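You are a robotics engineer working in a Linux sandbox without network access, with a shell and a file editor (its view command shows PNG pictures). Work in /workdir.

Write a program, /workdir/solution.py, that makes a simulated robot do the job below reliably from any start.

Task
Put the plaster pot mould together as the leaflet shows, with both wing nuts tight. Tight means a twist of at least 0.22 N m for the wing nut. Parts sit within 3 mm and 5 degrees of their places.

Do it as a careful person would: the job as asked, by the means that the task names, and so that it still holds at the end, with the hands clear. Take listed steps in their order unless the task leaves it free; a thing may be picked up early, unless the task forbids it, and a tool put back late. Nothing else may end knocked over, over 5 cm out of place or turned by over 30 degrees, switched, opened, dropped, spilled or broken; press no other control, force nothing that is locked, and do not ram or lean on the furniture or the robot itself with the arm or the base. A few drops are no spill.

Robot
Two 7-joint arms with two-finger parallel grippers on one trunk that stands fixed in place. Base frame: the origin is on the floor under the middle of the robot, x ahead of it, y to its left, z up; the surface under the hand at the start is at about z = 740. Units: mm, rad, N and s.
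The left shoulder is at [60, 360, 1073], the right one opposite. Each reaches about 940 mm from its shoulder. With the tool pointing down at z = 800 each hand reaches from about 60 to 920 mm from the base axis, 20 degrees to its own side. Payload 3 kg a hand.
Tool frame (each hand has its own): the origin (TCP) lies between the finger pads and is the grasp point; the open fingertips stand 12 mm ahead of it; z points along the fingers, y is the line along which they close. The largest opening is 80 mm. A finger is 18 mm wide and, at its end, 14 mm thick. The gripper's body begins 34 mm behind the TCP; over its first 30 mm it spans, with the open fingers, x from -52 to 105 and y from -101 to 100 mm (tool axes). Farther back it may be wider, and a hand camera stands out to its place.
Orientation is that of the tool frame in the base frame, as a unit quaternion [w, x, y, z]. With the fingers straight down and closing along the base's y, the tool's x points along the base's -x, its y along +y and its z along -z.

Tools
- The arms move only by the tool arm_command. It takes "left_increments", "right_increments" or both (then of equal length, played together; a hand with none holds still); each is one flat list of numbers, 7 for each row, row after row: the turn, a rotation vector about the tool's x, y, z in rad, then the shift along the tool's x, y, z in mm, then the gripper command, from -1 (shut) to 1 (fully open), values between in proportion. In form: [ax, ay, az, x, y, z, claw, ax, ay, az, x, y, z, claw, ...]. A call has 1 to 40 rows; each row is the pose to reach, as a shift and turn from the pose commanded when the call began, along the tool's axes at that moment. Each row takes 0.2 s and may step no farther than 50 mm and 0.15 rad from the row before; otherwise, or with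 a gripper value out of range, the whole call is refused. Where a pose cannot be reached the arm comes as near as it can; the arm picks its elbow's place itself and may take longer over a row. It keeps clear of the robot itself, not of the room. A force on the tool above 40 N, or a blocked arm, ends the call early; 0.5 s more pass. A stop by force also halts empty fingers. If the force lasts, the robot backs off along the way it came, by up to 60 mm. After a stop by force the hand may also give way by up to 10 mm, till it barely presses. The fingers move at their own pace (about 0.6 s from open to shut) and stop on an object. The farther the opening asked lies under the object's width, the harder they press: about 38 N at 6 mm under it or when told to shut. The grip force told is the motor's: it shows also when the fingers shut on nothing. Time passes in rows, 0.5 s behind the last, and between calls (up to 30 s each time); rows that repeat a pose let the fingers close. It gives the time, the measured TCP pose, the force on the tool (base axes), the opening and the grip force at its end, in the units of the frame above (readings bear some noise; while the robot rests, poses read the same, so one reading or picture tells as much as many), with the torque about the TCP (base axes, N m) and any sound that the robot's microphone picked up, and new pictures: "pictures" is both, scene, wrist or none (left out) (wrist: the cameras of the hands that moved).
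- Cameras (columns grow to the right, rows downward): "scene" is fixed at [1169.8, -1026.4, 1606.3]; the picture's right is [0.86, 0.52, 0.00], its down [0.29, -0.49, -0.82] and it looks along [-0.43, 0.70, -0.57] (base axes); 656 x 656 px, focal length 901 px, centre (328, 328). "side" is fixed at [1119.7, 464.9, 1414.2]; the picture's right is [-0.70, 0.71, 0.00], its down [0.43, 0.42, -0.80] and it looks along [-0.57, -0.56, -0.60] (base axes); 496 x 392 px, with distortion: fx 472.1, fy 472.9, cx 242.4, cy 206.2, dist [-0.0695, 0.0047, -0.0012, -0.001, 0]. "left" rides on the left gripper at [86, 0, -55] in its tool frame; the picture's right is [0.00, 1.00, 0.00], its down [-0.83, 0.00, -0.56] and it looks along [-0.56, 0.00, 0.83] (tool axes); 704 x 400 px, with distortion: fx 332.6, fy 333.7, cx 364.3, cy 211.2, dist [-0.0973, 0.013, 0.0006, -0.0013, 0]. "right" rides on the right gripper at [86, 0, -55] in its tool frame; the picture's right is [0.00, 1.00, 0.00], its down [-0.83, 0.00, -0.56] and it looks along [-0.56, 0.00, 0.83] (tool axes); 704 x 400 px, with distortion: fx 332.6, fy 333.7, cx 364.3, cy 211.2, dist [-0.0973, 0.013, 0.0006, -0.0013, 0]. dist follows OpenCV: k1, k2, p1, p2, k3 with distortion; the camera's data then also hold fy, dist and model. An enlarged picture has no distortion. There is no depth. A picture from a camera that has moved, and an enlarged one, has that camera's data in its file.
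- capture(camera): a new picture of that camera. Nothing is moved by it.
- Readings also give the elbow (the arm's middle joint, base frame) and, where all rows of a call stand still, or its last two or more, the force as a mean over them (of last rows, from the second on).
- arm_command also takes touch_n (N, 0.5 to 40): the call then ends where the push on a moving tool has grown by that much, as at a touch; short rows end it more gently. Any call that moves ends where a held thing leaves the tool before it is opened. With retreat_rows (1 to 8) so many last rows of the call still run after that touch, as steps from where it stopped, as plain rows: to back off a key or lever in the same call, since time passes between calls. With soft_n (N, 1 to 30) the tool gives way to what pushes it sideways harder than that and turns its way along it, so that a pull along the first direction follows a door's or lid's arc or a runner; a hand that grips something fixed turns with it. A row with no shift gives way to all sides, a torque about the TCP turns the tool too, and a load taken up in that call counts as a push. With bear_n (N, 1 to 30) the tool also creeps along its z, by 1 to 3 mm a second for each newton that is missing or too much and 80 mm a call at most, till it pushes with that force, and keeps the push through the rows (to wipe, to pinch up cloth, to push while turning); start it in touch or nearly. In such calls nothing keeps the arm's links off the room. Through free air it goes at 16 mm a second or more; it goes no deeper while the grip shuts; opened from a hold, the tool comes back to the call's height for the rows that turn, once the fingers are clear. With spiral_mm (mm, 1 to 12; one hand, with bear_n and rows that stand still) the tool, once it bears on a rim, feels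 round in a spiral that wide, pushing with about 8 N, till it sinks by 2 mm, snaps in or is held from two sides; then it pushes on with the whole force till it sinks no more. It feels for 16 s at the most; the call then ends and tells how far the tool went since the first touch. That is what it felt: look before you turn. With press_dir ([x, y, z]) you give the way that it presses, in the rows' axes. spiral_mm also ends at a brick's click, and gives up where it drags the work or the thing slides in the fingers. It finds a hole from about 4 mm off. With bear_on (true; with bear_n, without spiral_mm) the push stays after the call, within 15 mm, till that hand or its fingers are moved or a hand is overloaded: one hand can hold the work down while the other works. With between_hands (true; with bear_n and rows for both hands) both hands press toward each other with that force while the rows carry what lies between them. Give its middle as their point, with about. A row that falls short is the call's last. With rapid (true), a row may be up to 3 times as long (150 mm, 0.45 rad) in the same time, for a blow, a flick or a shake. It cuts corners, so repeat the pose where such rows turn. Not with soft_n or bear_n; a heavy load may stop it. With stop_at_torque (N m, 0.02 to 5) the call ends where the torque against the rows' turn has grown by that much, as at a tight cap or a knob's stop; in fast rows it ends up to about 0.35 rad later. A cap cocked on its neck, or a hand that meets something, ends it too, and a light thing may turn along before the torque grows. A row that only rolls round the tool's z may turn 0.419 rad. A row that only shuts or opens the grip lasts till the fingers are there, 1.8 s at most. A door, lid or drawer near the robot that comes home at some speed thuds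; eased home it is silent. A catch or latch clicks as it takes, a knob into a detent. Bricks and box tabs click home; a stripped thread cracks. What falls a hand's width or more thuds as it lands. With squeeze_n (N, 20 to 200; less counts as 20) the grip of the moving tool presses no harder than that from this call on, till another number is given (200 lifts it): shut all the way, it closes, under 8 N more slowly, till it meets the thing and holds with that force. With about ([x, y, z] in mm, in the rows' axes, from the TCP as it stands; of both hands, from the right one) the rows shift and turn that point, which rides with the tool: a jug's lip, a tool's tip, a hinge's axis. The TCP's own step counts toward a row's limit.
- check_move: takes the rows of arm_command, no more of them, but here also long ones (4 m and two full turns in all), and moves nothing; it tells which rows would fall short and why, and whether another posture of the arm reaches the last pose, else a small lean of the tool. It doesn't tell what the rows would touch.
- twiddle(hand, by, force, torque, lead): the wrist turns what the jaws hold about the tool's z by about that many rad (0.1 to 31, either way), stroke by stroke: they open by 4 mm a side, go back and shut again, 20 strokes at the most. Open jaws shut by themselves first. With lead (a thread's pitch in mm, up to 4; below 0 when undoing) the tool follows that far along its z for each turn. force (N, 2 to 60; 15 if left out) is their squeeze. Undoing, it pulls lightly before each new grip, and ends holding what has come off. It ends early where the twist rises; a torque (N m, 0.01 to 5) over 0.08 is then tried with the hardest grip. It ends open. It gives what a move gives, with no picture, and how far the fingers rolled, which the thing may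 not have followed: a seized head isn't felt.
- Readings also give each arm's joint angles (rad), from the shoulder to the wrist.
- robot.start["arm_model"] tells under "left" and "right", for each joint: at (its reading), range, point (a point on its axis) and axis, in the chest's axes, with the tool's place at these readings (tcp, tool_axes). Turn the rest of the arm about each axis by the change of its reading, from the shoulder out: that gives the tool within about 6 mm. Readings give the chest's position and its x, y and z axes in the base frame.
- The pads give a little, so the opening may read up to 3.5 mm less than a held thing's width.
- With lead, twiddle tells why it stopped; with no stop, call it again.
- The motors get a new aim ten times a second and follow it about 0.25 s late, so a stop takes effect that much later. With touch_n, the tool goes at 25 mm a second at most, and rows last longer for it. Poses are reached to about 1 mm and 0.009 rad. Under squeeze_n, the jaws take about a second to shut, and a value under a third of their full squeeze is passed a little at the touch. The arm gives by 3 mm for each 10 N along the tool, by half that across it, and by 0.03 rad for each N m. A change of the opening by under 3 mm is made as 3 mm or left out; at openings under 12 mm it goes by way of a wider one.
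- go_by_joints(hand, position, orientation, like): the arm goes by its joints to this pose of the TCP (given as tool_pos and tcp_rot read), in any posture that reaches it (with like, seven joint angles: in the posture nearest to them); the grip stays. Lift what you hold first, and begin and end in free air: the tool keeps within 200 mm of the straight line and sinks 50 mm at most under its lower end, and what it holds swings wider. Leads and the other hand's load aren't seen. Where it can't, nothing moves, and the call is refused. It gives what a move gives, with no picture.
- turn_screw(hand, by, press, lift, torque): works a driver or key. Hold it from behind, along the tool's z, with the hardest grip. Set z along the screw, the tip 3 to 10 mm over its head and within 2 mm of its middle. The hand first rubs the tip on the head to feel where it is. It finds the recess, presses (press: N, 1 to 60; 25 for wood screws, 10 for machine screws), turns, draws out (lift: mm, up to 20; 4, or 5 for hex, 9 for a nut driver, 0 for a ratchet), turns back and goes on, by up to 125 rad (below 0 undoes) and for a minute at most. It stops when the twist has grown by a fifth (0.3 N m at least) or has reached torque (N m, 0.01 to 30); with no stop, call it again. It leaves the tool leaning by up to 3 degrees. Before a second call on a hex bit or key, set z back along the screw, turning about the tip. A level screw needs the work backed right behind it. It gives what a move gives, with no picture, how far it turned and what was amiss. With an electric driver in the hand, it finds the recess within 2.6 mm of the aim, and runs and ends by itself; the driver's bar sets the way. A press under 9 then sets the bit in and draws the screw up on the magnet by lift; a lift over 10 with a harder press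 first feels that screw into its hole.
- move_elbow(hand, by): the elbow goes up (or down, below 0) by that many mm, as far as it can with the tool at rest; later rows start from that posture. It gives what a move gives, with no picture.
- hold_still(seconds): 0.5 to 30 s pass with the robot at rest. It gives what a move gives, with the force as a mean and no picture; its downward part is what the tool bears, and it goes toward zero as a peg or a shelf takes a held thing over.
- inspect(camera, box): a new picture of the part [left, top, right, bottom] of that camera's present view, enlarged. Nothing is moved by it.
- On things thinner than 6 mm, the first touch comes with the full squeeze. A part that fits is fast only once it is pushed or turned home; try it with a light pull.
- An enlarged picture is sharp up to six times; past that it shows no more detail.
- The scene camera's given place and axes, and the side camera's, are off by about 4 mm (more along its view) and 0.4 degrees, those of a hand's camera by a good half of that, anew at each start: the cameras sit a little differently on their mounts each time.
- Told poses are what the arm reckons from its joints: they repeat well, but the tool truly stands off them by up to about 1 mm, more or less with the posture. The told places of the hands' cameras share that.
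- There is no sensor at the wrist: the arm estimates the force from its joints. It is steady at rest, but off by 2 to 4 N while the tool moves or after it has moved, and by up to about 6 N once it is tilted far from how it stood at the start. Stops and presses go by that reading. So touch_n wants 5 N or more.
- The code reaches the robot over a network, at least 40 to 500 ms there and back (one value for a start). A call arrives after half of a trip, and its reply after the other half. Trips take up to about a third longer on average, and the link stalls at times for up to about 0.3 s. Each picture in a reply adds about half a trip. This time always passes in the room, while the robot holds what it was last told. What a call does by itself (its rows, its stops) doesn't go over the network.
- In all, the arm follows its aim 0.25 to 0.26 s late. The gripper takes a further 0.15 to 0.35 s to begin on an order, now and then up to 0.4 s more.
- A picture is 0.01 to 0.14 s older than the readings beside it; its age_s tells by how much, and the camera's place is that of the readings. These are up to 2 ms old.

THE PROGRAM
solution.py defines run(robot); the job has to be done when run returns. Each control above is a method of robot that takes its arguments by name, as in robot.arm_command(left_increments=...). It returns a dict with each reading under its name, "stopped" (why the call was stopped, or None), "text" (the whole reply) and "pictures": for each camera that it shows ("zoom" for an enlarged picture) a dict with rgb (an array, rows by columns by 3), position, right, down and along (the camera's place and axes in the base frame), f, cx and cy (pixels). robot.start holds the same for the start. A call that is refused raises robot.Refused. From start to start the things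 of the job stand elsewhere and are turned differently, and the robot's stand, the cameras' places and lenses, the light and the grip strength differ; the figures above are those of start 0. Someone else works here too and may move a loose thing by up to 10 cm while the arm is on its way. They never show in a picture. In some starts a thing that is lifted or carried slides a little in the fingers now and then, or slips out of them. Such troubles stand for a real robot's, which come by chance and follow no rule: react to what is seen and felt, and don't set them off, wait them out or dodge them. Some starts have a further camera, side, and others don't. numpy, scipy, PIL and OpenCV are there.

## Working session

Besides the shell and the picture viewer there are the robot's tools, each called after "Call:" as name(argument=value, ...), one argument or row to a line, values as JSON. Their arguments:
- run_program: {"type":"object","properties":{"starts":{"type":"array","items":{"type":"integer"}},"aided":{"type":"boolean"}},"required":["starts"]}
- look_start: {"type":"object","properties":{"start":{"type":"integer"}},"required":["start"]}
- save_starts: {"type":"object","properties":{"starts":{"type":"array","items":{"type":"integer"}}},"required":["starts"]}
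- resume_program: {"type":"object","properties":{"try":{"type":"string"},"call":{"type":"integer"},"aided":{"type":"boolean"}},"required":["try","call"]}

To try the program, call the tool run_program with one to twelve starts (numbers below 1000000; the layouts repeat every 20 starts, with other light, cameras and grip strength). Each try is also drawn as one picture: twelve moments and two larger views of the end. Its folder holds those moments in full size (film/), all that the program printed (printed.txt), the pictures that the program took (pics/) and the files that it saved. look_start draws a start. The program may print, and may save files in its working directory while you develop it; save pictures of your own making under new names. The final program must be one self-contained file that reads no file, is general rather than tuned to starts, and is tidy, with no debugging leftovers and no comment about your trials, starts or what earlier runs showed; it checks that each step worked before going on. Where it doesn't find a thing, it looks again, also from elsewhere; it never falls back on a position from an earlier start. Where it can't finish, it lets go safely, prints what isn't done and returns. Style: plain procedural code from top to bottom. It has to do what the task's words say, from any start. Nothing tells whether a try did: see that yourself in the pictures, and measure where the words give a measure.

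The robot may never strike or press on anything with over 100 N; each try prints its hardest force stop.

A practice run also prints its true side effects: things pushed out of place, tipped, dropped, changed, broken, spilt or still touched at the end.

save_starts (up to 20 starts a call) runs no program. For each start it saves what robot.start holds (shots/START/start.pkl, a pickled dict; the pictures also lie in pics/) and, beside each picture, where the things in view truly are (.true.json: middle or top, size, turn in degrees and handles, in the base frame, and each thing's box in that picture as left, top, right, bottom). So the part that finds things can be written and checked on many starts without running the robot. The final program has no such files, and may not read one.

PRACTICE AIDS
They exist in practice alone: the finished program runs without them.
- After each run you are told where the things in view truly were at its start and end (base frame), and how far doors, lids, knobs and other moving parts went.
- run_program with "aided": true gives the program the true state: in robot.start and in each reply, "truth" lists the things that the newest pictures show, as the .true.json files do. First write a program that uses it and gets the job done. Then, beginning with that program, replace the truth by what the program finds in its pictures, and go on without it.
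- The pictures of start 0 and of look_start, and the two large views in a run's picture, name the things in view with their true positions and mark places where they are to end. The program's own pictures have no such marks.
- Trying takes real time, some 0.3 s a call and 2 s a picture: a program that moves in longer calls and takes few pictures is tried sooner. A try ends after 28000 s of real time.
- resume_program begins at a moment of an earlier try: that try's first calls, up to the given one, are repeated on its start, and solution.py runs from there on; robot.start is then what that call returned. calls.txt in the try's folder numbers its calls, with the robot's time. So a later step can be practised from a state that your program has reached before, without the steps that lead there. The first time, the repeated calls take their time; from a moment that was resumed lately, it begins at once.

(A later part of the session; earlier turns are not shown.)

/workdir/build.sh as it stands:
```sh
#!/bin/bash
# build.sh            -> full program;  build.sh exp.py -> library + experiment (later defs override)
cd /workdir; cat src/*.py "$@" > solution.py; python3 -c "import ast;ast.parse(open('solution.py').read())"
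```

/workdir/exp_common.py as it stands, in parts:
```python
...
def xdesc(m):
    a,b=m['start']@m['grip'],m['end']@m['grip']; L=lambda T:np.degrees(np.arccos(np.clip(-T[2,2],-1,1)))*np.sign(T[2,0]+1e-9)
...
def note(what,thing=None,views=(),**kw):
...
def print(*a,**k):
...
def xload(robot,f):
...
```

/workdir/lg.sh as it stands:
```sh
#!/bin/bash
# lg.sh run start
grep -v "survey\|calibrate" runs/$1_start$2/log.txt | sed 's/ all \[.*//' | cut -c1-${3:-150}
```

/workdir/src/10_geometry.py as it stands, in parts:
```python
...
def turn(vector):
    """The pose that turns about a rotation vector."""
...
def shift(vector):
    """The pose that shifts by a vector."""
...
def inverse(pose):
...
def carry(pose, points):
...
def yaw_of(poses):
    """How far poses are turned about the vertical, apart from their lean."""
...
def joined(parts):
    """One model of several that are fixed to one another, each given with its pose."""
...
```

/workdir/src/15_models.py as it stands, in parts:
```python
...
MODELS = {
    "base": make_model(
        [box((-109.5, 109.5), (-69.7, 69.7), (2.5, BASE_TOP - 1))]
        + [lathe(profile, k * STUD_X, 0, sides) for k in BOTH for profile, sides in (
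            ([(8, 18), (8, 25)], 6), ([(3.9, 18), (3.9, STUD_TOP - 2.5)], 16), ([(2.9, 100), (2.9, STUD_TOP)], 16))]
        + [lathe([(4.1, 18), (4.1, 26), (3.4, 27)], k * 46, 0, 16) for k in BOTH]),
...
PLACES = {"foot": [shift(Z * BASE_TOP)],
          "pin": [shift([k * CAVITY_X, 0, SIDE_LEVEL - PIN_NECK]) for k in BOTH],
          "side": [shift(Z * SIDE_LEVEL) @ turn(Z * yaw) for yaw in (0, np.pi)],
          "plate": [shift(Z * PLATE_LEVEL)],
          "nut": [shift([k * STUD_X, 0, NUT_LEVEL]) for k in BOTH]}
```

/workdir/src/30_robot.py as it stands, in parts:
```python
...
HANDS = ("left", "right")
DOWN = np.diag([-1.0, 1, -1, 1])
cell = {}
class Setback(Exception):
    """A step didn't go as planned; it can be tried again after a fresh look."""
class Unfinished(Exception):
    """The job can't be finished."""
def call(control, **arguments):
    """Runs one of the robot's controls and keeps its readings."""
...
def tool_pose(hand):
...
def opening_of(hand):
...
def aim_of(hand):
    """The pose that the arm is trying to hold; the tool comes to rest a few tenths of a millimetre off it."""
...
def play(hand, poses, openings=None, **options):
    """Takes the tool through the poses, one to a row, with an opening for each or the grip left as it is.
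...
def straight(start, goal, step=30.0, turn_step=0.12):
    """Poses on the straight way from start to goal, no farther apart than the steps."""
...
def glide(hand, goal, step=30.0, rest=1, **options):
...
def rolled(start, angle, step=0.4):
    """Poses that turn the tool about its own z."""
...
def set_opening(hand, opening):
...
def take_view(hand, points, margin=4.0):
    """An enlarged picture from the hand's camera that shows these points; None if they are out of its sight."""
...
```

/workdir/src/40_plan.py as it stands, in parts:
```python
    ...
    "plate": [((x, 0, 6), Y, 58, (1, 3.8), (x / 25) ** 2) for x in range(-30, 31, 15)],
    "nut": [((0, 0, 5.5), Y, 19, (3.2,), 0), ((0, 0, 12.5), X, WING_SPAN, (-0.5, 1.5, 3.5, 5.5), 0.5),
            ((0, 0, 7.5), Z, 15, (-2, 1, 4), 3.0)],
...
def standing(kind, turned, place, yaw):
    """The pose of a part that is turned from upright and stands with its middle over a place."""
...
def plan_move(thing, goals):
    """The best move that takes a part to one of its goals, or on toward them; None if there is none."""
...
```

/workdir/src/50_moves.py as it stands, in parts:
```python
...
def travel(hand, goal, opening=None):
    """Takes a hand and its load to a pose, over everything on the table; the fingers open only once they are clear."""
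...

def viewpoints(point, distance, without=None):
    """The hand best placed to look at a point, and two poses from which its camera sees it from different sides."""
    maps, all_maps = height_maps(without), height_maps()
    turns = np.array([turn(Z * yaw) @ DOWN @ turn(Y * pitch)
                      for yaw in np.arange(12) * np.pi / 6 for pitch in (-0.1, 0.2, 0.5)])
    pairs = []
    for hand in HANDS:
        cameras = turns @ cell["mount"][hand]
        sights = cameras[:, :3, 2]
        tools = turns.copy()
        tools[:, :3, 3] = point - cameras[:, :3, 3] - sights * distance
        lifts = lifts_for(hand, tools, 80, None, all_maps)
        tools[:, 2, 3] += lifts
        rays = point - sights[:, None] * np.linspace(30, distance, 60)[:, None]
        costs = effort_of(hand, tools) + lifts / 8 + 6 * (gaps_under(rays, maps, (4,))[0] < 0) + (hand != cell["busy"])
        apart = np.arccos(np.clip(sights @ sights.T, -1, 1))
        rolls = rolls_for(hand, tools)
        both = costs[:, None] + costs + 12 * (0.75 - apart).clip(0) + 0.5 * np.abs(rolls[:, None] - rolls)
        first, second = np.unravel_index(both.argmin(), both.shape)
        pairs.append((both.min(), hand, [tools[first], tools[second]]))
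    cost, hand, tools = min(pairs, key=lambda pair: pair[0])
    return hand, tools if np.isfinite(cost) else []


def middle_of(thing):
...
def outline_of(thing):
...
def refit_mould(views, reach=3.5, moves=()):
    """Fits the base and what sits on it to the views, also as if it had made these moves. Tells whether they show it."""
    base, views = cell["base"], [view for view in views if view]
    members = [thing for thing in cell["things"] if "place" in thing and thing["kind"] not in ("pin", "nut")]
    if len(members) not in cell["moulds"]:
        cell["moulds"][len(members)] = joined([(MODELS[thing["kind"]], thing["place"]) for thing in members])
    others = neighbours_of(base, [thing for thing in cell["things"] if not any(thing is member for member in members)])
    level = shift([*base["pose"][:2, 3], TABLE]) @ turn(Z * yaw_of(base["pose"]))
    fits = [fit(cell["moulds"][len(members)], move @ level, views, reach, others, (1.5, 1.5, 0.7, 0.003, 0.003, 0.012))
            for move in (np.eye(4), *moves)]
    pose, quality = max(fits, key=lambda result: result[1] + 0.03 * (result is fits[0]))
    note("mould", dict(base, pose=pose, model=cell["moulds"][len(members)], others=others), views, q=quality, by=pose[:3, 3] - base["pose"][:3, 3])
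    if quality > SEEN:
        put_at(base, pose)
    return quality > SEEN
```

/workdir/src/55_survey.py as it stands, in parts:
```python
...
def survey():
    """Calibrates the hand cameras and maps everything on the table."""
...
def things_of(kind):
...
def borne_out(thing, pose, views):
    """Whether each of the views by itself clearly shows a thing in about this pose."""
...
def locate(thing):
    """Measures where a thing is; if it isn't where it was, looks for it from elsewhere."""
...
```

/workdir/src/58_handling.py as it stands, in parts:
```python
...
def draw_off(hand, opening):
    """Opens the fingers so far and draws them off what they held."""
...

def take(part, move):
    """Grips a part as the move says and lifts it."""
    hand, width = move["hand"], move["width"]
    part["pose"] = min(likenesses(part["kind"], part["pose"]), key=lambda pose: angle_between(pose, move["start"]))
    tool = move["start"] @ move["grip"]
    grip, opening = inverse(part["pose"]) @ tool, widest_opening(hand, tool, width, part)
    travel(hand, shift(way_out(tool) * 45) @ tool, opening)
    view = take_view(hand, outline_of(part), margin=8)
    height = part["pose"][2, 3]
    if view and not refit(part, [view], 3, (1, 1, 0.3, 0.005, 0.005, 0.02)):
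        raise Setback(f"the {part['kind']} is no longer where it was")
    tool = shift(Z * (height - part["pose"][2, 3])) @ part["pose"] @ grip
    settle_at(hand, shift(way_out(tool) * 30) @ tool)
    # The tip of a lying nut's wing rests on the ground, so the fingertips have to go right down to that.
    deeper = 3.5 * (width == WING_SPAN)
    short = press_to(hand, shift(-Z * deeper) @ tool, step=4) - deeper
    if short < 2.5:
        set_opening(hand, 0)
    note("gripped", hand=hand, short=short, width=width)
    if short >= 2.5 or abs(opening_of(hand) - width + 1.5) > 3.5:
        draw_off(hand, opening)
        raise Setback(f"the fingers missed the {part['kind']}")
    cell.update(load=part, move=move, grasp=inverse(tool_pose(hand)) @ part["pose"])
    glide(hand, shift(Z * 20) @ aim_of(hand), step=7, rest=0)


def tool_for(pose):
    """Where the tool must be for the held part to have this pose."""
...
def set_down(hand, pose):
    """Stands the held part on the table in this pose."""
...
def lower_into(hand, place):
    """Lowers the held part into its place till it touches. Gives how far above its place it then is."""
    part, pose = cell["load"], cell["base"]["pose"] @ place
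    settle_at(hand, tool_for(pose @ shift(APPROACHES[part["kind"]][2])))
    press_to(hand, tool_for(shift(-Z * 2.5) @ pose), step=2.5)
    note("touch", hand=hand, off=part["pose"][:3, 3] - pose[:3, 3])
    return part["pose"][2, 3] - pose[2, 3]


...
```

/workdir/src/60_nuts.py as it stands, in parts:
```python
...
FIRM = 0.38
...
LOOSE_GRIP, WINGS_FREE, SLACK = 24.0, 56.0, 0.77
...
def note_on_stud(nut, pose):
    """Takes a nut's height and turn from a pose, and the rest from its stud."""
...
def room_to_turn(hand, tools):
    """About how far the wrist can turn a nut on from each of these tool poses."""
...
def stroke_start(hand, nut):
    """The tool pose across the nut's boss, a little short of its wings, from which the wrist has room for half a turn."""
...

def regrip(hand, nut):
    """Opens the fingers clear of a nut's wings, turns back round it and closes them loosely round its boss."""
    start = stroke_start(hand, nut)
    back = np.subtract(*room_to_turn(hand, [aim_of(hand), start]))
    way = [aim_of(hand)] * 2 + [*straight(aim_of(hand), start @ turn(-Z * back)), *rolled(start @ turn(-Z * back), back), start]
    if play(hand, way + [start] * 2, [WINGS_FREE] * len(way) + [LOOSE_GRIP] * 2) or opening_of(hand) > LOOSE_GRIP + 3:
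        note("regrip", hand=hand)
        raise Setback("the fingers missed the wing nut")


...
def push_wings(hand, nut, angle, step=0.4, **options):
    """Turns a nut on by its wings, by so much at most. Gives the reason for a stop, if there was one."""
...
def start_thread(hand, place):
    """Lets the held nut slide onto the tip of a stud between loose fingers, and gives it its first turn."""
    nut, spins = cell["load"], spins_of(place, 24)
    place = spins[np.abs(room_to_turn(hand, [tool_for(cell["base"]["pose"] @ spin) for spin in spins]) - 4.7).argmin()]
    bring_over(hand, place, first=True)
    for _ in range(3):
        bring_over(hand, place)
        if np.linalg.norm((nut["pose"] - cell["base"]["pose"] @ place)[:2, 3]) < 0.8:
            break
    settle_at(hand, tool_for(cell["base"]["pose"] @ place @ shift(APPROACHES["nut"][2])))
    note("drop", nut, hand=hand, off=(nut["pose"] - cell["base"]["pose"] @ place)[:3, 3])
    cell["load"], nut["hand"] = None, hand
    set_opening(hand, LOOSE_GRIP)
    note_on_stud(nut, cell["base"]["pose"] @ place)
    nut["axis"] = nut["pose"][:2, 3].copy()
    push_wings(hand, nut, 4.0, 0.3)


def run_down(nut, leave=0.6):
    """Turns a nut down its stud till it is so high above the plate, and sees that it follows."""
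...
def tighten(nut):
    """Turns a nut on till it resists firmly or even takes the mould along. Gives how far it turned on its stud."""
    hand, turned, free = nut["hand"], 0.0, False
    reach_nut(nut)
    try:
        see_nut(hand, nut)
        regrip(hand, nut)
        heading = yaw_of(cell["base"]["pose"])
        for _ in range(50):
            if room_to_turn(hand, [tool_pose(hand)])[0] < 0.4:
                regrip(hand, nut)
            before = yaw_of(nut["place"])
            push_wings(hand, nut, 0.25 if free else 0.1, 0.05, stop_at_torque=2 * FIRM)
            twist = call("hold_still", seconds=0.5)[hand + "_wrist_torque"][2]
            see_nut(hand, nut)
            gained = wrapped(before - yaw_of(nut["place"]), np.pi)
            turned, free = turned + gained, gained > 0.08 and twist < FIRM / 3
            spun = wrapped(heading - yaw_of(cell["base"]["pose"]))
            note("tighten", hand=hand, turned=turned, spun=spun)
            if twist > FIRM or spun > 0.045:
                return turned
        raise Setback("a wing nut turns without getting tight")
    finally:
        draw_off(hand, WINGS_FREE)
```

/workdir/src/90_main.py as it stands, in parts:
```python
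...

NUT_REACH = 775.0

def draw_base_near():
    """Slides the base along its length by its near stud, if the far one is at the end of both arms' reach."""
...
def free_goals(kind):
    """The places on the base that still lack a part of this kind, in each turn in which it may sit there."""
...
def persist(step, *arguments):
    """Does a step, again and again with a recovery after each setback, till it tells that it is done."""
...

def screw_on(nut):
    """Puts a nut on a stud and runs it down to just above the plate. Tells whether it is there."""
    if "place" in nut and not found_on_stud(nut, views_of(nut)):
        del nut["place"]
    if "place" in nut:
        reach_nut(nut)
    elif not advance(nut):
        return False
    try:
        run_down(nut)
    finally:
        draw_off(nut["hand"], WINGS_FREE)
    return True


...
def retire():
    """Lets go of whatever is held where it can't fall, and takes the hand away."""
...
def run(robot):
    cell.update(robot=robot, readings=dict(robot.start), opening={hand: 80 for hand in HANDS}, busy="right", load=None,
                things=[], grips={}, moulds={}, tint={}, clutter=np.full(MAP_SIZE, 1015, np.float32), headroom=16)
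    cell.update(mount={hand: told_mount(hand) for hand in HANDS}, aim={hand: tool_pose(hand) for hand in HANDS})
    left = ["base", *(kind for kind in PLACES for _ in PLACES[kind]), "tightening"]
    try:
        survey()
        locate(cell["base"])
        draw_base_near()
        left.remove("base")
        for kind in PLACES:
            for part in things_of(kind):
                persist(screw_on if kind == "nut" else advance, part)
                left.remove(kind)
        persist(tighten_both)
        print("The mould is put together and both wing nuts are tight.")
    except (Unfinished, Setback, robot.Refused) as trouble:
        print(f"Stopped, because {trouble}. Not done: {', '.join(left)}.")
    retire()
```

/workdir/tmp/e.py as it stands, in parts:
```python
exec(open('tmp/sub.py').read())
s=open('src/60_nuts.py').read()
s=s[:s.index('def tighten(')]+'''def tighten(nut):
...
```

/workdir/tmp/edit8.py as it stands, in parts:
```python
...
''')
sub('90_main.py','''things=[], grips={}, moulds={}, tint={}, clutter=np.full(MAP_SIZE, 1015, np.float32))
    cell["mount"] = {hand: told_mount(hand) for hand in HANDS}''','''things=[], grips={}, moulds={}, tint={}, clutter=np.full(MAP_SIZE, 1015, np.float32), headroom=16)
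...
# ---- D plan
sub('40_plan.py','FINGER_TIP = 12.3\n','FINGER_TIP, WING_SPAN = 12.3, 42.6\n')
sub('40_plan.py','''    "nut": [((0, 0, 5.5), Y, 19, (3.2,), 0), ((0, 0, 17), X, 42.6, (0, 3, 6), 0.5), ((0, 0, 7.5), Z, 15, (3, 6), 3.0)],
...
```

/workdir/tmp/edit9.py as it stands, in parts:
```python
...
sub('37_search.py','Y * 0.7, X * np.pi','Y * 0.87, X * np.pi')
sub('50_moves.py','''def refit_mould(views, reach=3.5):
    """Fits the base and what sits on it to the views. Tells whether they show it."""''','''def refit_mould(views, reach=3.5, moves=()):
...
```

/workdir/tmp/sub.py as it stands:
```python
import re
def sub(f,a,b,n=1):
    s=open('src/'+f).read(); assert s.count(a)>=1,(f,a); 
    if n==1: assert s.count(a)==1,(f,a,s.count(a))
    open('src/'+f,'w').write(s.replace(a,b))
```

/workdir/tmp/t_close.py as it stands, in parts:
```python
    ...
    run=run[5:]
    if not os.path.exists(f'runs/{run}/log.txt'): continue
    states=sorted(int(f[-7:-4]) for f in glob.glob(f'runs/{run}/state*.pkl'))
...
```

```bash
cd /workdir; cp -r src old/src_ctx9; cat > tmp/e1.py <<'EOF'
exec(open('tmp/sub.py').read())
sub('40_plan.py','(-0.5, 1.5, 3.5, 5.5)','(1.5, 3.5, 5.5)')
sub('58_handling.py','tool_for(shift(-Z * 2.5) @ pose), step=2.5)','tool_for(shift(-Z * 1.5) @ pose), step=2.5)')
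sub('50_moves.py','def viewpoints(point, distance, without=None):','def viewpoints(point, distance, without=None, pitches=(-0.1, 0.2, 0.5)):')
sub('50_moves.py','''    turns = np.array([turn(Z * yaw) @ DOWN @ turn(Y * pitch)
                      for yaw in np.arange(12) * np.pi / 6 for pitch in (-0.1, 0.2, 0.5)])
''','''    turns = np.array([turn(Z * yaw) @ DOWN @ turn(Y * pitch) for yaw in np.arange(12) * np.pi / 6 for pitch in pitches])
''')
sub('50_moves.py','''    if len(members) not in cell["moulds"]:
        cell["moulds"][len(members)] = joined([(MODELS[thing["kind"]], thing["place"]) for thing in members])
''','''    stage = tuple(thing["place"].tobytes() for thing in members)
    if stage not in cell["moulds"]:
        cell["moulds"][stage] = joined([(MODELS[thing["kind"]], thing["place"]) for thing in members])
''')
sub('50_moves.py','cell["moulds"][len(members)]','cell["moulds"][stage]',2)
# nuts
sub('60_nuts.py','''def regrip(hand, nut):
    """Opens the fingers clear of a nut's wings, turns back round it and closes them loosely round its boss."""
    start = stroke_start(hand, nut)
    back = np.subtract(*room_to_turn(hand, [aim_of(hand), start]))
    way = [aim_of(hand)] * 2 + [*straight(aim_of(hand), start @ turn(-Z * back)), *rolled(start @ turn(-Z * back), back), start]
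    if play(hand, way + [start] * 2, [WINGS_FREE] * len(way) + [LOOSE_GRIP] * 2) or opening_of(hand) > LOOSE_GRIP + 3:
''','''def ease_off(hand):
    """Turns the fingers back off a nut's wings, which they would drive on as they open."""
    if cell["opening"][hand] == LOOSE_GRIP:
        glide(hand, aim_of(hand) @ turn(-Z * 0.3))


def regrip(hand, nut):
    """Opens the fingers clear of a nut's wings, turns back round it and closes them loosely round its boss."""
    start = stroke_start(hand, nut)
    back = np.subtract(*room_to_turn(hand, [aim_of(hand), start]))
    way = [aim_of(hand)] * 2 + [*straight(aim_of(hand), start @ turn(-Z * back)), *rolled(start @ turn(-Z * back), back), start]
    if play(hand, way + [start] * 2, [WINGS_FREE] * len(way) + [LOOSE_GRIP] * 2) or opening_of(hand) > LOOSE_GRIP + 3:
''')
sub('60_nuts.py','''    set_opening(hand, LOOSE_GRIP)
    note_on_stud(nut, cell["base"]["pose"] @ place)
    nut["axis"] = nut["pose"][:2, 3].copy()
    push_wings(hand, nut, 4.0, 0.3)
''','''    set_opening(hand, LOOSE_GRIP)
    call("hold_still", seconds=0.5)
    note_on_stud(nut, cell["base"]["pose"] @ place)
    nut["axis"] = nut["pose"][:2, 3].copy()
    push_wings(hand, nut, 1.0, 0.12)
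    push_wings(hand, nut, 3.0, 0.25)
''')
sub('60_nuts.py','''    hand, turned, free = nut["hand"], 0.0, False
''','''    hand, turned, step = nut["hand"], 0.0, 0.04
''')
sub('60_nuts.py','''            if room_to_turn(hand, [tool_pose(hand)])[0] < 0.4:
                regrip(hand, nut)
            before = yaw_of(nut["place"])
            push_wings(hand, nut, 0.25 if free else 0.1, 0.05, stop_at_torque=2 * FIRM)
''','''            if room_to_turn(hand, [tool_pose(hand)])[0] < 0.4:
                ease_off(hand)
                regrip(hand, nut)
            before = yaw_of(nut["place"])
            push_wings(hand, nut, step, 0.05, stop_at_torque=2 * FIRM)
''')
sub('60_nuts.py','''            turned, free = turned + gained, gained > 0.08 and twist < FIRM / 3
''','''            turned, step = turned + gained, np.clip(0.04 + 2 * gained, 0.04, 0.25 if twist < FIRM / 3 else 0.1)
''')
sub('60_nuts.py','''        raise Setback("a wing nut turns without getting tight")
    finally:
        draw_off(hand, WINGS_FREE)
''','''        raise Setback("a wing nut turns without getting tight")
    finally:
        ease_off(hand)
        draw_off(hand, WINGS_FREE)
''')
sub('90_main.py','''    finally:
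        draw_off(nut["hand"], WINGS_FREE)
''','''    finally:
        ease_off(nut["hand"])
        draw_off(nut["hand"], WINGS_FREE)
''')
sub('90_main.py','''    take(part, move)
    if not move["final"]:''','''    part.setdefault("home", move["start"])
    take(part, move)
    if not move["final"]:''')
sub('90_main.py','''def screw_on(nut):''','''def on_base(part):
    return (np.abs(carry(inverse(cell["base"]["pose"]), middle_of(part))[:2]) < MODELS["base"]["high"][:2]).all()


def put_aside(part):
    """Moves a part once, off the mould to a free place on the table. Tells whether it was off already."""
    part.pop("place", None)
    locate(part)
    if not on_base(part):
        return True
    goals = [standing(part["kind"], 0 * X, place, yaw)
             for place in free_places(part, height_maps(part)) for yaw in np.arange(12) * np.pi / 6]
    move = plan_move(part, goals or [part["home"]])
    if not move:
        raise Setback(f"there is no way to take the {part['kind']} off")
    note("aside " + xdesc(move))
    take(part, move)
    set_down(move["hand"], move["end"])
    return False


def check_mould():
    """Looks from above whether the pins and the topmost parts are still in place; if not, they count as loose again."""
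    base = cell["base"]
    seated = [part for kind in STACK for part in things_of(kind) if "place" in part]
    doubtful = [part for part in seated if part["kind"] in ("pin", seated[-1]["kind"])]
    for distance in (200, 240):
        hand, tools = viewpoints(carry(base["pose"], Z * 60), distance, pitches=(0.55,))
        for tool in tools:
            travel(hand, tool, 80)
            refit_mould([take_view(hand, outline_of(base))])
            doubtful = [part for part in doubtful if not borne_out(part, part["pose"], [take_view(hand, outline_of(part), 14)])]
            if not doubtful:
                return True
        locate(base)
    for part in doubtful:
        print(f"A {part['kind']} has left its place.")
        del part["place"]
    return True


def stack_up():
    """Puts on the parts that go under the nuts, in order; the later ones come off again if one leaves its place."""
    for _ in range(12):
        lacking = [kind for kind in STACK for part in things_of(kind) if "place" not in part]
        if not lacking:
            return
        for kind in STACK[:STACK.index(lacking[0]):-1]:
            for part in filter(on_base, things_of(kind)):
                persist(put_aside, part)
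        for part in things_of(lacking[0]):
            if "place" not in part:
                persist(advance, part)
        persist(check_mould)
    raise Unfinished("the parts don't stay in their places")


def screw_on(nut):''')
sub('90_main.py','NUT_REACH = 775.0','STACK = ("foot", "pin", "side", "plate")\nNUT_REACH = 775.0')
s=open('src/90_main.py').read(); i=s.index('    left = ["base"')
s=s[:i]+'''    tight = False
    try:
        survey()
        locate(cell["base"])
        draw_base_near()
        stack_up()
        for nut in things_of("nut"):
            persist(screw_on, nut)
        persist(tighten_both)
        tight = True
        persist(check_mould)
    except (Unfinished, Setback, robot.Refused) as trouble:
        print(f"Stopped, because {trouble}.")
    retire()
    left = [f"putting on a {kind}" for kind in PLACES for _ in PLACES[kind][sum("place" in part for part in things_of(kind)):]]
    left += ["tightening the wing nuts"] * (not tight)
    print(f"Not done: {', '.join(left)}." if left else "The mould is put together and both wing nuts are tight.")
'''
open('src/90_main.py','w').write(s)
EOF
python3 tmp/e1.py; ./lg.sh 031 3 170 | sed -n '60,112p'; grep -n "^19[0-9] \|^20[0-3] " runs/031_start3/trace.txt | cut -c1-200; sed -n '188,200p' runs/031_start3/calls.txt | cut -c1-150
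```

```text
63 t287 sits pin [664.58 39.45 768.42] yaw -69.3 lean 1.0 off [-0.44 -0.14 -0.4 ] share 0.24
64 t287 checkpoint advance calls 142
65 t296 close side [551.83 216.38 748.61] yaw 124.7 lean 10.8 shown 0.85
66 t296 plan l w29 g[ 0. 14. 38.] pitch -11>-0 roll 0.2>-1.5 FINAL [642. 31. 781.] lean 0
67 t299 refit side [551.79 216.21 749.99] yaw 124.7 lean 10.6 q 0.79 by [-0.03 -0.17 -0.94]
68 t306 gripped p [532.7 207.1 786.1] F [-0.6 0.3 1.8] Tz -0.06 gap 28.9 short 0.48 width 29.0
   TRUE t312 side-1 (636.0, 48.0, 881.0, 0) rel [  0.2 -18.3 142.4]
69 t312 refit side [640.92 35.2 853.72] yaw 20.6 lean 0.2 q 0.84 by [-0.29 0.36 -0.86]
70 t312 mould base [642.8 30.77 738.92] yaw -159.6 lean 0.1 q 0.84 by [0.49 0.11 0.34]
   TRUE t315 side-1 (636.0, 47.0, 822.0, 0) rel [  0.6 -17.5  83.1]
71 t315 refit side [641.05 34.15 795.02] yaw 20.1 lean 0.2 q 0.78 by [0.02 0. 0.01]
72 t315 mould base [642.39 30.37 738.92] yaw -159.5 lean 0.0 q 0.89 by [-0.41 -0.4 0. ]
73 t320 touch p [637.7 43.9 820.9] F [-0.8 0.9 4.8] Tz -0.15 gap 28.9 off [ 0.63 -0.18 0.1 ]
   TRUE t326 side-1 (638.0, 43.0, 808.0, 0) rel [ -0.3 -13.3  69.1]
74 t330 refit side [642.99 30.31 780.4 ] yaw 20.6 lean 0.1 q 0.79 by [ 0. 0.12 -0.62]
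75 t330 mould base [642.63 30.67 738.19] yaw -159.5 lean 0.1 q 0.77 by [ 0.25 0.29 -0.73]
76 t330 sits side [642.99 30.31 780.4 ] yaw 20.6 lean 0.1 off [ 0.18 -0.49 0.21] share 0.27
77 t330 checkpoint advance calls 170
78 t338 close side [ 622.13 -198.25 748.02] yaw 46.7 lean 0.0 shown 0.8
79 t344 unreachable right [626.82 1.57 824.45]
80 t344 unreachable right [627.83 1.95 824.52]
81 t344 plan l w14 g[24. 22. 44.] pitch -0>0 roll -0.8>1.7 FINAL [643. 31. 780.] lean 0
82 t350 refit side [ 622.54 -197.95 748.49] yaw 46.6 lean 0.2 q 0.8 by [ 0.41 0.29 -0.92]
83 t357 gripped p [ 623.5 -165.2 794.2] F [-0.5 -0.1 3.2] Tz 0.01 gap 13.7 short 0.6 width 14.5
   TRUE t363 side+1 (650.0, 14.0, 882.0, 1) rel [ -0.9  18.3 143.8]
84 t363 refit side [644.74 27.36 854.29] yaw -158.3 lean 1.1 q 0.76 by [-0.33 0.25 -1.05]
85 t363 mould base [642.66 30.27 738.69] yaw -159.4 lean 0.2 q 0.82 by [ 0.03 -0.4 0.51]
   TRUE t366 side+1 (649.0, 13.0, 822.0, 0) rel [ 0.2 18.1 83.4]
86 t366 refit side [643.44 26.73 794.45] yaw -159.0 lean 0.2 q 0.8 by [-0.09 -0.03 0.02]
87 t366 mould base [642.86 30.52 738.71] yaw -159.7 lean 0.3 q 0.64 by [0.2 0.26 0.02]
88 t369 touch p [627.7 -0.2 826.9] F [-2.4 0.5 5.6] Tz 0.12 gap 13.5 off [ 0.38 -0.48 0.23]
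   TRUE t378 pin+1 (619.0, 25.0, 788.0, 83) rel [24.2 -3.3 49.3]
   TRUE t378 side+1 (647.0, 18.0, 808.0, 0) rel [ 0.4 12.9 69.4]
89 t382 refit side [641.69 31.55 780.62] yaw -159.9 lean 0.2 q 0.75 by [-1.56 1.7 -0.32]
90 t382 mould base [641.15 31.94 738.85] yaw -159.7 lean 0.2 q 0.38 by [-1.71 1.41 0.14]
91 t382 sits side [641.69 31.55 780.62] yaw -159.9 lean 0.2 off [-0.27 0.48 -0.23] share 0.22
92 t382 checkpoint advance calls 200
93 t395 close plate [ 721.68 -221.69 760.86] yaw 88.6 lean 0.1 shown 0.85
94 t395 plan r w58 g[ 0. 0. 14.] pitch 0>0 roll -0.6>1.0 FINAL [641. 32. 827.] lean 0
95 t398 refit plate [ 722.02 -221.72 760.56] yaw 88.7 lean 0.1 q 0.88 by [ 0.34 -0.03 -0.9 ]
96 t404 gripped p [ 721.4 -221.3 776.3] F [-0.9 0.2 0.9] Tz 0.02 gap 57.8 short 0.74 width 58
97 t409 refit plate [619.11 88.35 870.84] yaw 20.5 lean 0.2 q 0.83 by [-0.31 0.55 -0.02]
98 t409 mould base [641.65 32.36 739.83] yaw -159.3 lean 0.1 q 0.69 by [0.5 0.42 0.99]
   TRUE t412 plate (642.0, 32.0, 865.0, 0) rel [ -0.3   0.6 125.2]
99 t412 refit plate [641.41 32.37 858.02] yaw 20.4 lean 0.2 q 0.83 by [-0. 0.02 -0.02]
100 t412 mould base [641.38 31.59 739.99] yaw -159.5 lean 0.0 q 0.62 by [-0.27 -0.76 0.16]
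101 t418 touch p [642.1 32.2 843.5] F [-0.8 1.5 3.1] Tz -0.03 gap 57.8 off [ 0.24 0.39 -0.27]
   TRUE t424 plate (642.0, 32.0, 834.0, 5) rel [-0.7 -0.2 94. ]
102 t429 refit plate [641.25 31.88 827.22] yaw 20.5 lean 4.8 q 0.86 by [-0.36 -0.09 -0.49]
103 t429 mould base [641.1 31.84 739.45] yaw -159.4 lean 0.1 q 0.7 by [-0.29 0.25 -0.55]
104 t429 sits plate [641.25 31.88 827.22] yaw 20.5 lean 4.8 off [ 0.06 -0.13 -0.22] share 1.19
105 t429 checkpoint advance calls 227
106 t438 close plate [641.18 31.62 827.86] yaw 20.5 lean 5.1 shown 0.83
115:191 t366.1 arm_command left n7  p[628.4  -3.3 840.6] q[ 0.91  0.73 -0.39  1.67  0.34  0.83  0.72] F[ 0.3  0.7 -0.9] T[-0.25 -0.08  0.  ] gap13.5  
116:193 t367.5 arm_command left n2  p[627.9  -0.2 834.2] q[ 0.91  0.73 -0.39  1.69  0.33  0.81  0.7 ] F[-1.2  0.   0.5] T[-0.17 -0.26 -0.02] gap13.5  
117:194 t369.2 arm_command left n5 {'touch_n': 7.0} p[627.7  -0.2 826.9] q[ 0.9   0.75 -0.38  1.68  0.34  0.8   0.7 ] F[-2.4  0.5  5.6] T[-0.04 -0.14  0.12] gap13.5  
118:195 t370.5 arm_command left n2  p[628.   -0.1 824.5] q[ 0.9   0.75 -0.38  1.68  0.34  0.79  0.7 ] F[ 0.1 -0.3  2.2] T[-0.01 -0.14 -0.01] gap34.8  
119:196 t371.9 arm_command left n4  p[627.6  -0.9 853.7] q[ 0.94  0.7  -0.42  1.69  0.34  0.84  0.7 ] F[0.4 1.1 0. ] T[-0.09  0.   -0.07] gap34.8  
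120:197 t378.2 arm_command left n28  p[667.7  26.5 954.6] q[ 0.53  0.51  0.01  1.68 -0.23  0.87 -1.94] F[-1.4  0.5  0.7] T[-0.03 -0.22 -0.11] gap80.0  
121:199 t382.5 arm_command left n17  p[616.4  71.9 941.3] q[ 0.61  0.35 -0.15  1.97  0.15  0.74 -0.69] F[0.8 0.4 0.8] T[ 0.09 -0.05 -0.09] gap80.0  
122:201 t387.0 arm_command left n17  p[ 468.3  499.8 1089.1] q[ 0.2  -0.42 -0.48  2.41 -0.21  1.11 -0.15] F[-2.6 -0.5  0.6] T[ 0.05 -0.5  -0.11] gap80.0  
123:202 t390.3 arm_command right n13  p[ 646.5 -263.1  933.9] q[ 0.01  0.28  0.15  2.11 -0.01  0.66 -0.37] F[-0.4  0.2  1. ] T[-0.06 -0.12 -0.06] gap80.0  
188 357.9 s arm_command
189 363.4 s arm_command
190 363.5 s inspect
191 366.1 s arm_command
192 366.2 s inspect
193 367.5 s arm_command
194 369.2 s arm_command
195 370.5 s arm_command
196 371.9 s arm_command
197 378.2 s arm_command
198 378.4 s inspect
199 382.5 s arm_command
200 382.6 s inspect
```

```bash
cd /workdir; cat > exp_t.py <<'EOF'
def run(robot):
    xload(robot,'/workdir/runs/031_start3/state077.pkl'); h='left'; cell['busy']=h; cell['opening'][h]=0
    cell['aim']={k:tool_pose(k) for k in HANDS}; cell['n']=200
    side=[s for s in things_of('side') if 'place' not in s][0]; side['home']=side['pose']
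    side['place']=free_goals('side')[0]; side['pose']=cell['base']['pose']@side['place']
    draw_off(h,34.8)
    try:
        persist(check_mould); stack_up()
    except Unfinished as e: print('unfinished',e)
    retire()
EOF
./build.sh exp_common.py exp_t.py
```

```text
(no output)
```

Call:
resume_program(
  try="031_start3",
  call=194,
  aided=true,
)

```text
start 3: the program ran to its end; ended at 629 s after 113 calls; force stops 0; side effects: none; picture: runs/035_start3/film.png
truly, at the start (base frame, mm): mould base middle [643.0, 30.0, 794.0], turned 20.0 degrees; plaster foot piece middle [657.0, 287.0, 763.0], turned -87.0 degrees; drain pin middle [646.0, 416.0, 746.0], turned -170.0 degrees; plaster side piece middle [536.0, 207.0, 774.0], turned 125.0 degrees; drain pin middle [717.0, 196.0, 764.0], turned -127.0 degrees; plaster side piece middle [612.0, -189.0, 775.0], turned 47.0 degrees; pouring plate middle [722.0, -222.0, 767.0], turned -91.0 degrees; wing nut middle [532.0, -240.0, 760.0], turned 169.0 degrees; wing nut middle [573.0, -353.0, 748.0], turned -179.0 degrees; ware board middle [647.0, -221.0, 750.0], turned -91.0 degrees; ware board middle [662.0, 287.0, 752.0], turned -87.0 degrees; tea towel middle [633.0, -504.0, 758.0], its own corners [[626.0, -490.0, 741.0], [580.0, -596.0, 745.0], [589.0, -589.0, 754.0], [742.0, -428.0, 741.0]], 30% lying open
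truly, at the end (base frame, mm): mould base middle [643.0, 29.0, 794.0], turned 20.0 degrees; plaster foot piece middle [643.0, 29.0, 774.0], turned 20.0 degrees; drain pin middle [665.0, 37.0, 785.0], turned -145.0 degrees; plaster side piece middle [662.0, 149.0, 754.0], turned 14.0 degrees; drain pin middle [620.0, 21.0, 785.0], turned -103.0 degrees; plaster side piece middle [648.0, 15.0, 808.0], turned -159.0 degrees; pouring plate middle [722.0, -222.0, 767.0], turned -91.0 degrees; wing nut middle [532.0, -240.0, 760.0], turned 169.0 degrees; wing nut middle [573.0, -353.0, 748.0], turned -179.0 degrees; tea towel middle [633.0, -504.0, 758.0], its own corners [[626.0, -490.0, 741.0], [580.0, -596.0, 745.0], [589.0, -589.0, 754.0], [742.0, -428.0, 741.0]], 30% lying open; pink mailer left inner wall middle [410.0, -693.0, 741.0], turned to 0.0 degrees (shut 90.0, open 0.0); pink mailer left wall top middle [410.0, -728.0, 741.0], turned to 0.0 degrees (shut 90.0, open 0.0); pink mailer left outer wall middle [410.0, -764.0, 741.0], turned to -0.0 degrees (shut 90.0, open 0.0); pink mailer left back ear middle [495.0, -776.0, 741.0], turned to 0.0 degrees (shut 90.0, open 0.0); ware board middle [662.0, 287.0, 752.0], turned -87.0 degrees
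truly, parts that move: pink mailer left inner wall turns from 90 (shut) to 0 (open) degrees: 0 at the start, 0 to 0 on the way, 0 at the end; pink mailer left wall top turns from 90 (shut) to 0 (open) degrees: 0 at the start, 0 to 0 on the way, 0 at the end; pink mailer left outer wall turns from 90 (shut) to 0 (open) degrees: -0 at the start, -0 to -0 on the way, -0 at the end; pink mailer left back ear turns from 90 (shut) to 0 (open) degrees: 0 at the start, 0 to 0 on the way, 0 at the end
A side has left its place.
Trying again: there is no way to grip the side.
Trying again: there is no way to grip the side.
Trying again: there is no way to grip the side.
Trying again: there is no way to grip the side.
Trying again: there is no way to grip the side.
Trying again: there is no way to grip the side.
Trying again: there is no way to grip the side.
Trying again: there is no way to grip the side.
Trying again: there is no way to grip the side.
Trying again: there is no way to grip the side.
unfinished it went wrong too often
```

```bash
cd /workdir; ./lg.sh 035 3 170 | head -40; ls runs/035_start3 | head -50
```

```text
201 t373 checkpoint check_mould calls 172
   TRUE t380 base (643.0, 29.0, 794.0, 0) rel [ 0.3  1.7 55.8]
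   TRUE t380 foot (643.0, 29.0, 774.0, 0) rel [ 0.3  1.7 35.8]
   TRUE t380 pin-1 (665.0, 37.0, 785.0, 0) rel [-23.1   1.9  46.8]
   TRUE t380 pin+1 (620.0, 21.0, 785.0, 0) rel [24.6  1.1 46.8]
   TRUE t380 side+1 (648.0, 15.0, 808.0, 0) rel [ 0.5 16.6 69.8]
202 t380 mould base [643.08 29.86 739.37] yaw -159.6 lean 0.2 q 0.61 by [ 0.45 -0.81 1.19]
203 t380 close pin [620.53 21.4 769.6 ] yaw -174.6 lean 0.2 shown 0.39
204 t380 close pin [665.53 38.11 769.74] yaw -69.6 lean 0.2 shown 0.44
205 t380 close side [643. 29.71 781.37] yaw 20.4 lean 0.2 shown 0.18
206 t380 close side [643. 29.71 781.37] yaw -159.6 lean 0.2 shown 0.83
207 t384 mould base [642.87 30.19 739.35] yaw -159.6 lean 0.2 q 0.61 by [-0.22 0.33 -0.02]
208 t384 close side [642.83 30.05 781.35] yaw 20.4 lean 0.2 shown 0.2
209 t396 close base [642.45 29.83 738.23] yaw -159.5 lean 0.1 shown 0.77
210 t399 mould base [643.14 30.36 739.45] yaw -159.5 lean 0.3 q 0.62 by [0.68 0.54 1.21]
211 t399 close side [643.05 30.18 781.45] yaw 20.5 lean 0.3 shown 0.18
212 t402 mould base [643.29 30.24 739.52] yaw -159.5 lean 0.3 q 0.62 by [ 0.15 -0.12 0.07]
213 t402 close side [643.2 30.06 781.52] yaw 20.5 lean 0.3 shown 0.18
214 t414 close base [642.54 29.72 738.46] yaw -159.6 lean 0.2 shown 0.77
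>>> A side has left its place.
215 t414 checkpoint advance calls 195
216 t421 close side [609.02 85.46 784.31] yaw 20.3 lean 95.3 shown 0.34
217 t421 close side [608.23 87.1 784.59] yaw 20.2 lean 98.9 shown 0.34
218 t438 candidate side [667.07 124.26 766.23] yaw 13.2 lean 89.1 merit 1.78
219 t451 close side [667.66 124.55 767.48] yaw 13.6 lean 90.0 shown 0.87
>>> Trying again: there is no way to grip the side.
220 t451 checkpoint advance calls 209
221 t462 close base [642.54 29.84 738.04] yaw -159.6 lean 0.3 shown 0.74
222 t471 close side [667.62 124.51 767.72] yaw 13.5 lean 90.0 shown 0.87
>>> Trying again: there is no way to grip the side.
223 t471 checkpoint advance calls 217
224 t481 close base [642.76 30.01 737.97] yaw -159.6 lean 0.3 shown 0.74
225 t490 close side [667.66 124.29 767.27] yaw 13.7 lean 90.1 shown 0.87
>>> Trying again: there is no way to grip the side.
226 t490 checkpoint advance calls 225
227 t500 close base [642.2 30.24 738.88] yaw -159.6 lean 0.4 shown 0.78
228 t509 close side [667.83 124.44 767.45] yaw 13.7 lean 90.1 shown 0.87
>>> Trying again: there is no way to grip the side.
229 t509 checkpoint advance calls 233
230 t519 close base [642.33 29.91 738.79] yaw -159.7 lean 0.4 shown 0.78
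calls.txt
film
film.png
log.txt
n202_0_base.jpg
n202_0_base.pkl
n203_0_pin.jpg
n203_0_pin.pkl
n204_0_pin.jpg
n204_0_pin.pkl
n205_0_side.jpg
n205_0_side.pkl
n206_0_side.jpg
n206_0_side.pkl
n207_0_base.jpg
n207_0_base.pkl
n208_0_side.jpg
n208_0_side.pkl
n209_0_base.jpg
n209_0_base.pkl
n209_1_base.jpg
n209_1_base.pkl
n210_0_base.jpg
n210_0_base.pkl
n211_0_side.jpg
n211_0_side.pkl
n212_0_base.jpg
n212_0_base.pkl
n213_0_side.jpg
n213_0_side.pkl
n214_0_base.jpg
n214_0_base.pkl
n214_1_base.jpg
n214_1_base.pkl
n216_0_side.jpg
n216_0_side.pkl
n216_1_side.jpg
n216_1_side.pkl
n217_0_side.jpg
n217_0_side.pkl
n217_1_side.jpg
n217_1_side.pkl
n219_0_side.jpg
n219_0_side.pkl
n219_1_side.jpg
n219_1_side.pkl
n221_0_base.jpg
n221_0_base.pkl
n221_1_base.jpg
n221_1_base.pkl
```

View /workdir/runs/035_start3/film.png

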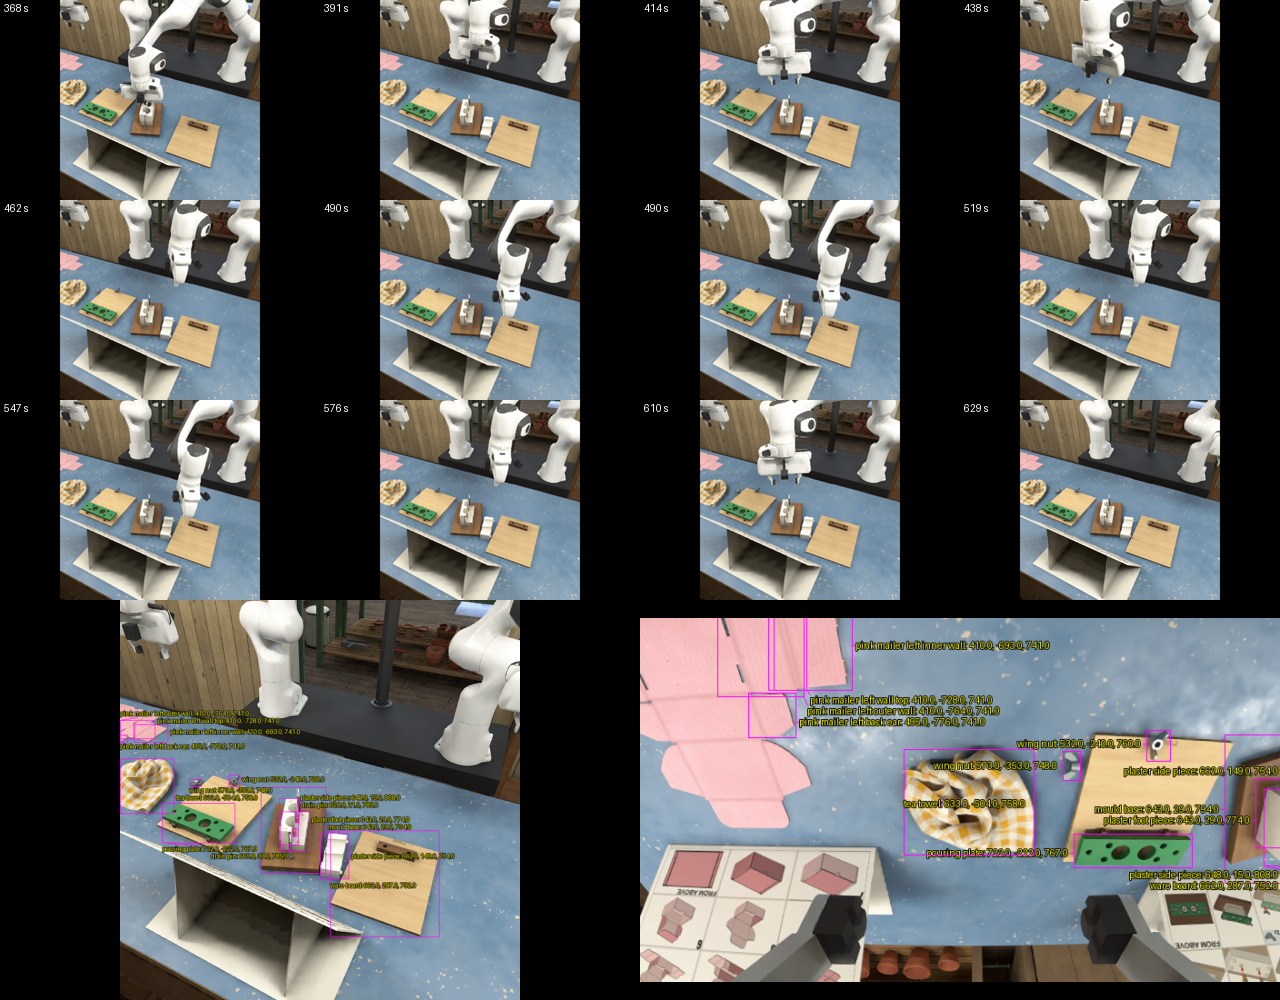

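```bash
cd /workdir; grep -H "plan . w\(14\|29\|46\).*FINAL" runs/0[23]*/log.txt | sed 's/runs\///; s/\/log.txt//' | cut -c1-110 | awk '{print}' | tail -50; python3 montage.py tmp/m.png 2 0.8 runs/035_start3/n202_0_base.jpg runs/035_start3/n203_0_pin.jpg runs/035_start3/n204_0_pin.jpg runs/035_start3/n219_0_side.jpg
```

```text
023_start9:142 t730 plan r w14 g[-25. 22. 44.] pitch 7>8 roll -0.5>1.8 FINAL [608. 21. 782.] lean 0
023_start9:151 t782 plan r w14 g[-25. 22. 44.] pitch 7>8 roll -0.5>1.8 FINAL [608. 21. 782.] lean 0
024_start0:87 t415 plan l w29 g[ 2. 14. 38.] pitch 60>-30 roll -0.8>1.5 FINAL [639. -78. 782.] lean 0
024_start0:100 t474 plan r w14 g[-23. 22. 44.] pitch 9>7 roll -0.3>1.4 FINAL [640. -78. 782.] lean 0
024_start0:108 t536 plan r w14 g[-24. 22. 44.] pitch -7>-0 roll -0.4>1.4 FINAL [639. -78. 782.] lean 0
024_start1:57 t228 plan l w29 g[ 0. 14. 38.] pitch -0>0 roll -0.5>-0.2 FINAL [630. -1. 781.] lean 0
024_start1:70 t272 plan l w14 g[-25. 22. 44.] pitch -8>-7 roll -0.0>-0.3 FINAL [630. 1. 781.] lean 0
024_start10:65 t297 plan r w29 g[ 0. 14. 38.] pitch -0>0 roll -0.6>1.5 FINAL [677. 34. 781.] lean 0
024_start10:78 t350 plan l w14 g[-25. 22. 44.] pitch -8>-8 roll -0.5>1.1 FINAL [677. 35. 781.] lean 0
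024_start13:62 t291 plan l w29 g[ 0. 14. 38.] pitch -8>0 roll -0.6>1.2 FINAL [601. -10. 781.] lean 0
024_start13:75 t351 plan r w14 g[-24. 22. 44.] pitch 0>0 roll 0.2>1.7 FINAL [600. -10. 782.] lean 0
024_start13:99 t519 plan r w14 g[-24. 22. 44.] pitch 0>0 roll -1.0>-1.5 FINAL [600. -10. 782.] lean 0
024_start2:66 t313 plan l w29 g[ 0. 14. 38.] pitch 0>-0 roll -0.9>1.4 FINAL [631. 170. 782.] lean 0
024_start2:79 t365 plan l w14 g[25. 22. 44.] pitch 7>8 roll -1.2>1.3 FINAL [631. 170. 783.] lean 0
024_start5:82 t368 plan r w29 g[ 0. 14. 38.] pitch 0>-0 roll -0.2>-1.1 FINAL [650. 60. 782.] lean 0
024_start5:95 t421 plan l w14 g[-25. 22. 44.] pitch 8>7 roll 2.2>0.6 FINAL [650. 59. 781.] lean 0
024_start7:103 t473 plan l w29 g[ 0. 14. 38.] pitch 0>0 roll -0.8>0.9 FINAL [668. 85. 781.] lean 0
024_start7:116 t517 plan l w14 g[-25. 22. 44.] pitch -8>-7 roll 0.6>0.8 FINAL [668. 85. 781.] lean 0
024_start8:59 t250 plan r w29 g[-1. 14. 38.] pitch -8>-7 roll -0.4>1.0 FINAL [701. 31. 782.] lean 0
024_start8:72 t295 plan l w14 g[24. 22. 44.] pitch 0>0 roll -0.7>1.7 FINAL [701. 31. 782.] lean 0
026_start1:57 t227 plan l w29 g[ 0. 14. 38.] pitch -0>0 roll -0.5>-0.2 FINAL [630. -1. 782.] lean 0
026_start1:70 t270 plan l w14 g[-25. 22. 44.] pitch -7>-7 roll -0.0>-0.3 FINAL [630. 0. 782.] lean 0
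026_start10:73 t336 plan r w29 g[ 0. 14. 38.] pitch 0>0 roll -0.6>1.5 FINAL [676. 34. 781.] lean 0
026_start10:86 t389 plan l w14 g[-25. 22. 44.] pitch -8>-8 roll -0.5>1.1 FINAL [676. 34. 782.] lean 0
026_start12:61 t315 plan r w29 g[ 0. 14. 38.] pitch 0>0 roll 1.5>-0.5 FINAL [656. -2. 781.] lean 0
026_start12:74 t370 plan l w14 g[-24. 22. 44.] pitch 0>0 roll 0.6>-0.0 FINAL [656. -3. 781.] lean 0
026_start13:72 t372 plan l w29 g[ 0. 14. 38.] pitch -8>0 roll -0.6>1.1 FINAL [601. -9. 782.] lean 0
026_start13:85 t430 plan r w14 g[-24. 22. 44.] pitch 0>-0 roll 0.2>1.7 FINAL [601. -10. 782.] lean 0
026_start2:74 t354 plan l w29 g[ 0. 14. 38.] pitch 0>0 roll -0.9>1.4 FINAL [631. 170. 782.] lean 0
026_start2:87 t406 plan l w14 g[25. 22. 44.] pitch 7>7 roll -1.3>1.3 FINAL [631. 169. 783.] lean 0
026_start3:57 t231 plan l w29 g[ 0. 14. 38.] pitch -11>-0 roll 0.2>-1.5 FINAL [642. 31. 781.] lean 0
026_start3:72 t279 plan l w14 g[24. 22. 44.] pitch 0>0 roll -0.8>1.7 FINAL [642. 31. 781.] lean 0
026_start6:57 t221 plan l w29 g[ 0. 14. 38.] pitch 0>-0 roll 1.6>1.4 FINAL [648. 134. 782.] lean 0
026_start6:70 t268 plan l w14 g[25. 22. 44.] pitch 7>7 roll -0.9>-1.7 FINAL [648. 134. 782.] lean 0
026_start7:63 t232 plan l w29 g[ 0. 14. 38.] pitch -0>0 roll -0.7>0.9 FINAL [668. 85. 781.] lean 0
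026_start7:76 t276 plan l w14 g[-25. 22. 44.] pitch -7>-8 roll 0.6>0.8 FINAL [668. 85. 781.] lean 0
026_start8:59 t247 plan r w29 g[-1. 14. 38.] pitch -7>-8 roll -0.4>1.0 FINAL [702. 31. 781.] lean 0
026_start8:72 t292 plan l w14 g[24. 22. 44.] pitch -0>0 roll -0.7>1.7 FINAL [701. 32. 782.] lean 0
031_start0:77 t343 plan l w29 g[ 2. 14. 38.] pitch 60>-30 roll -0.8>1.5 FINAL [639. -78. 782.] lean 0
031_start0:90 t402 plan r w14 g[-23. 22. 44.] pitch 9>7 roll -0.3>1.4 FINAL [641. -78. 782.] lean 0
031_start12:57 t260 plan l w29 g[ 0. 14. 38.] pitch 0>0 roll 0.7>0.0 FINAL [656. -2. 781.] lean 0
031_start12:70 t317 plan r w14 g[-24. 22. 44.] pitch 0>0 roll 1.5>-0.5 FINAL [657. -2. 780.] lean 0
031_start13:61 t288 plan l w29 g[ 0. 14. 38.] pitch -8>0 roll -0.6>1.1 FINAL [599. -10. 781.] lean 0
031_start13:74 t352 plan r w14 g[-24. 22. 44.] pitch 0>0 roll 0.2>1.7 FINAL [599. -10. 782.] lean 0
031_start2:66 t297 plan l w29 g[ 0. 14. 38.] pitch -0>-0 roll -0.9>1.4 FINAL [631. 170. 782.] lean 0
031_start2:79 t351 plan l w14 g[25. 22. 44.] pitch 7>8 roll -1.1>1.3 FINAL [631. 170. 782.] lean 0
031_start3:66 t296 plan l w29 g[ 0. 14. 38.] pitch -11>-0 roll 0.2>-1.5 FINAL [642. 31. 781.] lean 0
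031_start3:81 t344 plan l w14 g[24. 22. 44.] pitch -0>0 roll -0.8>1.7 FINAL [643. 31. 780.] lean 0
031_start6:60 t229 plan l w29 g[ 0. 14. 38.] pitch -0>0 roll 1.6>1.4 FINAL [649. 134. 781.] lean 0
031_start6:73 t273 plan l w14 g[25. 22. 44.] pitch 8>7 roll -0.9>-1.7 FINAL [649. 134. 782.] lean 0
```

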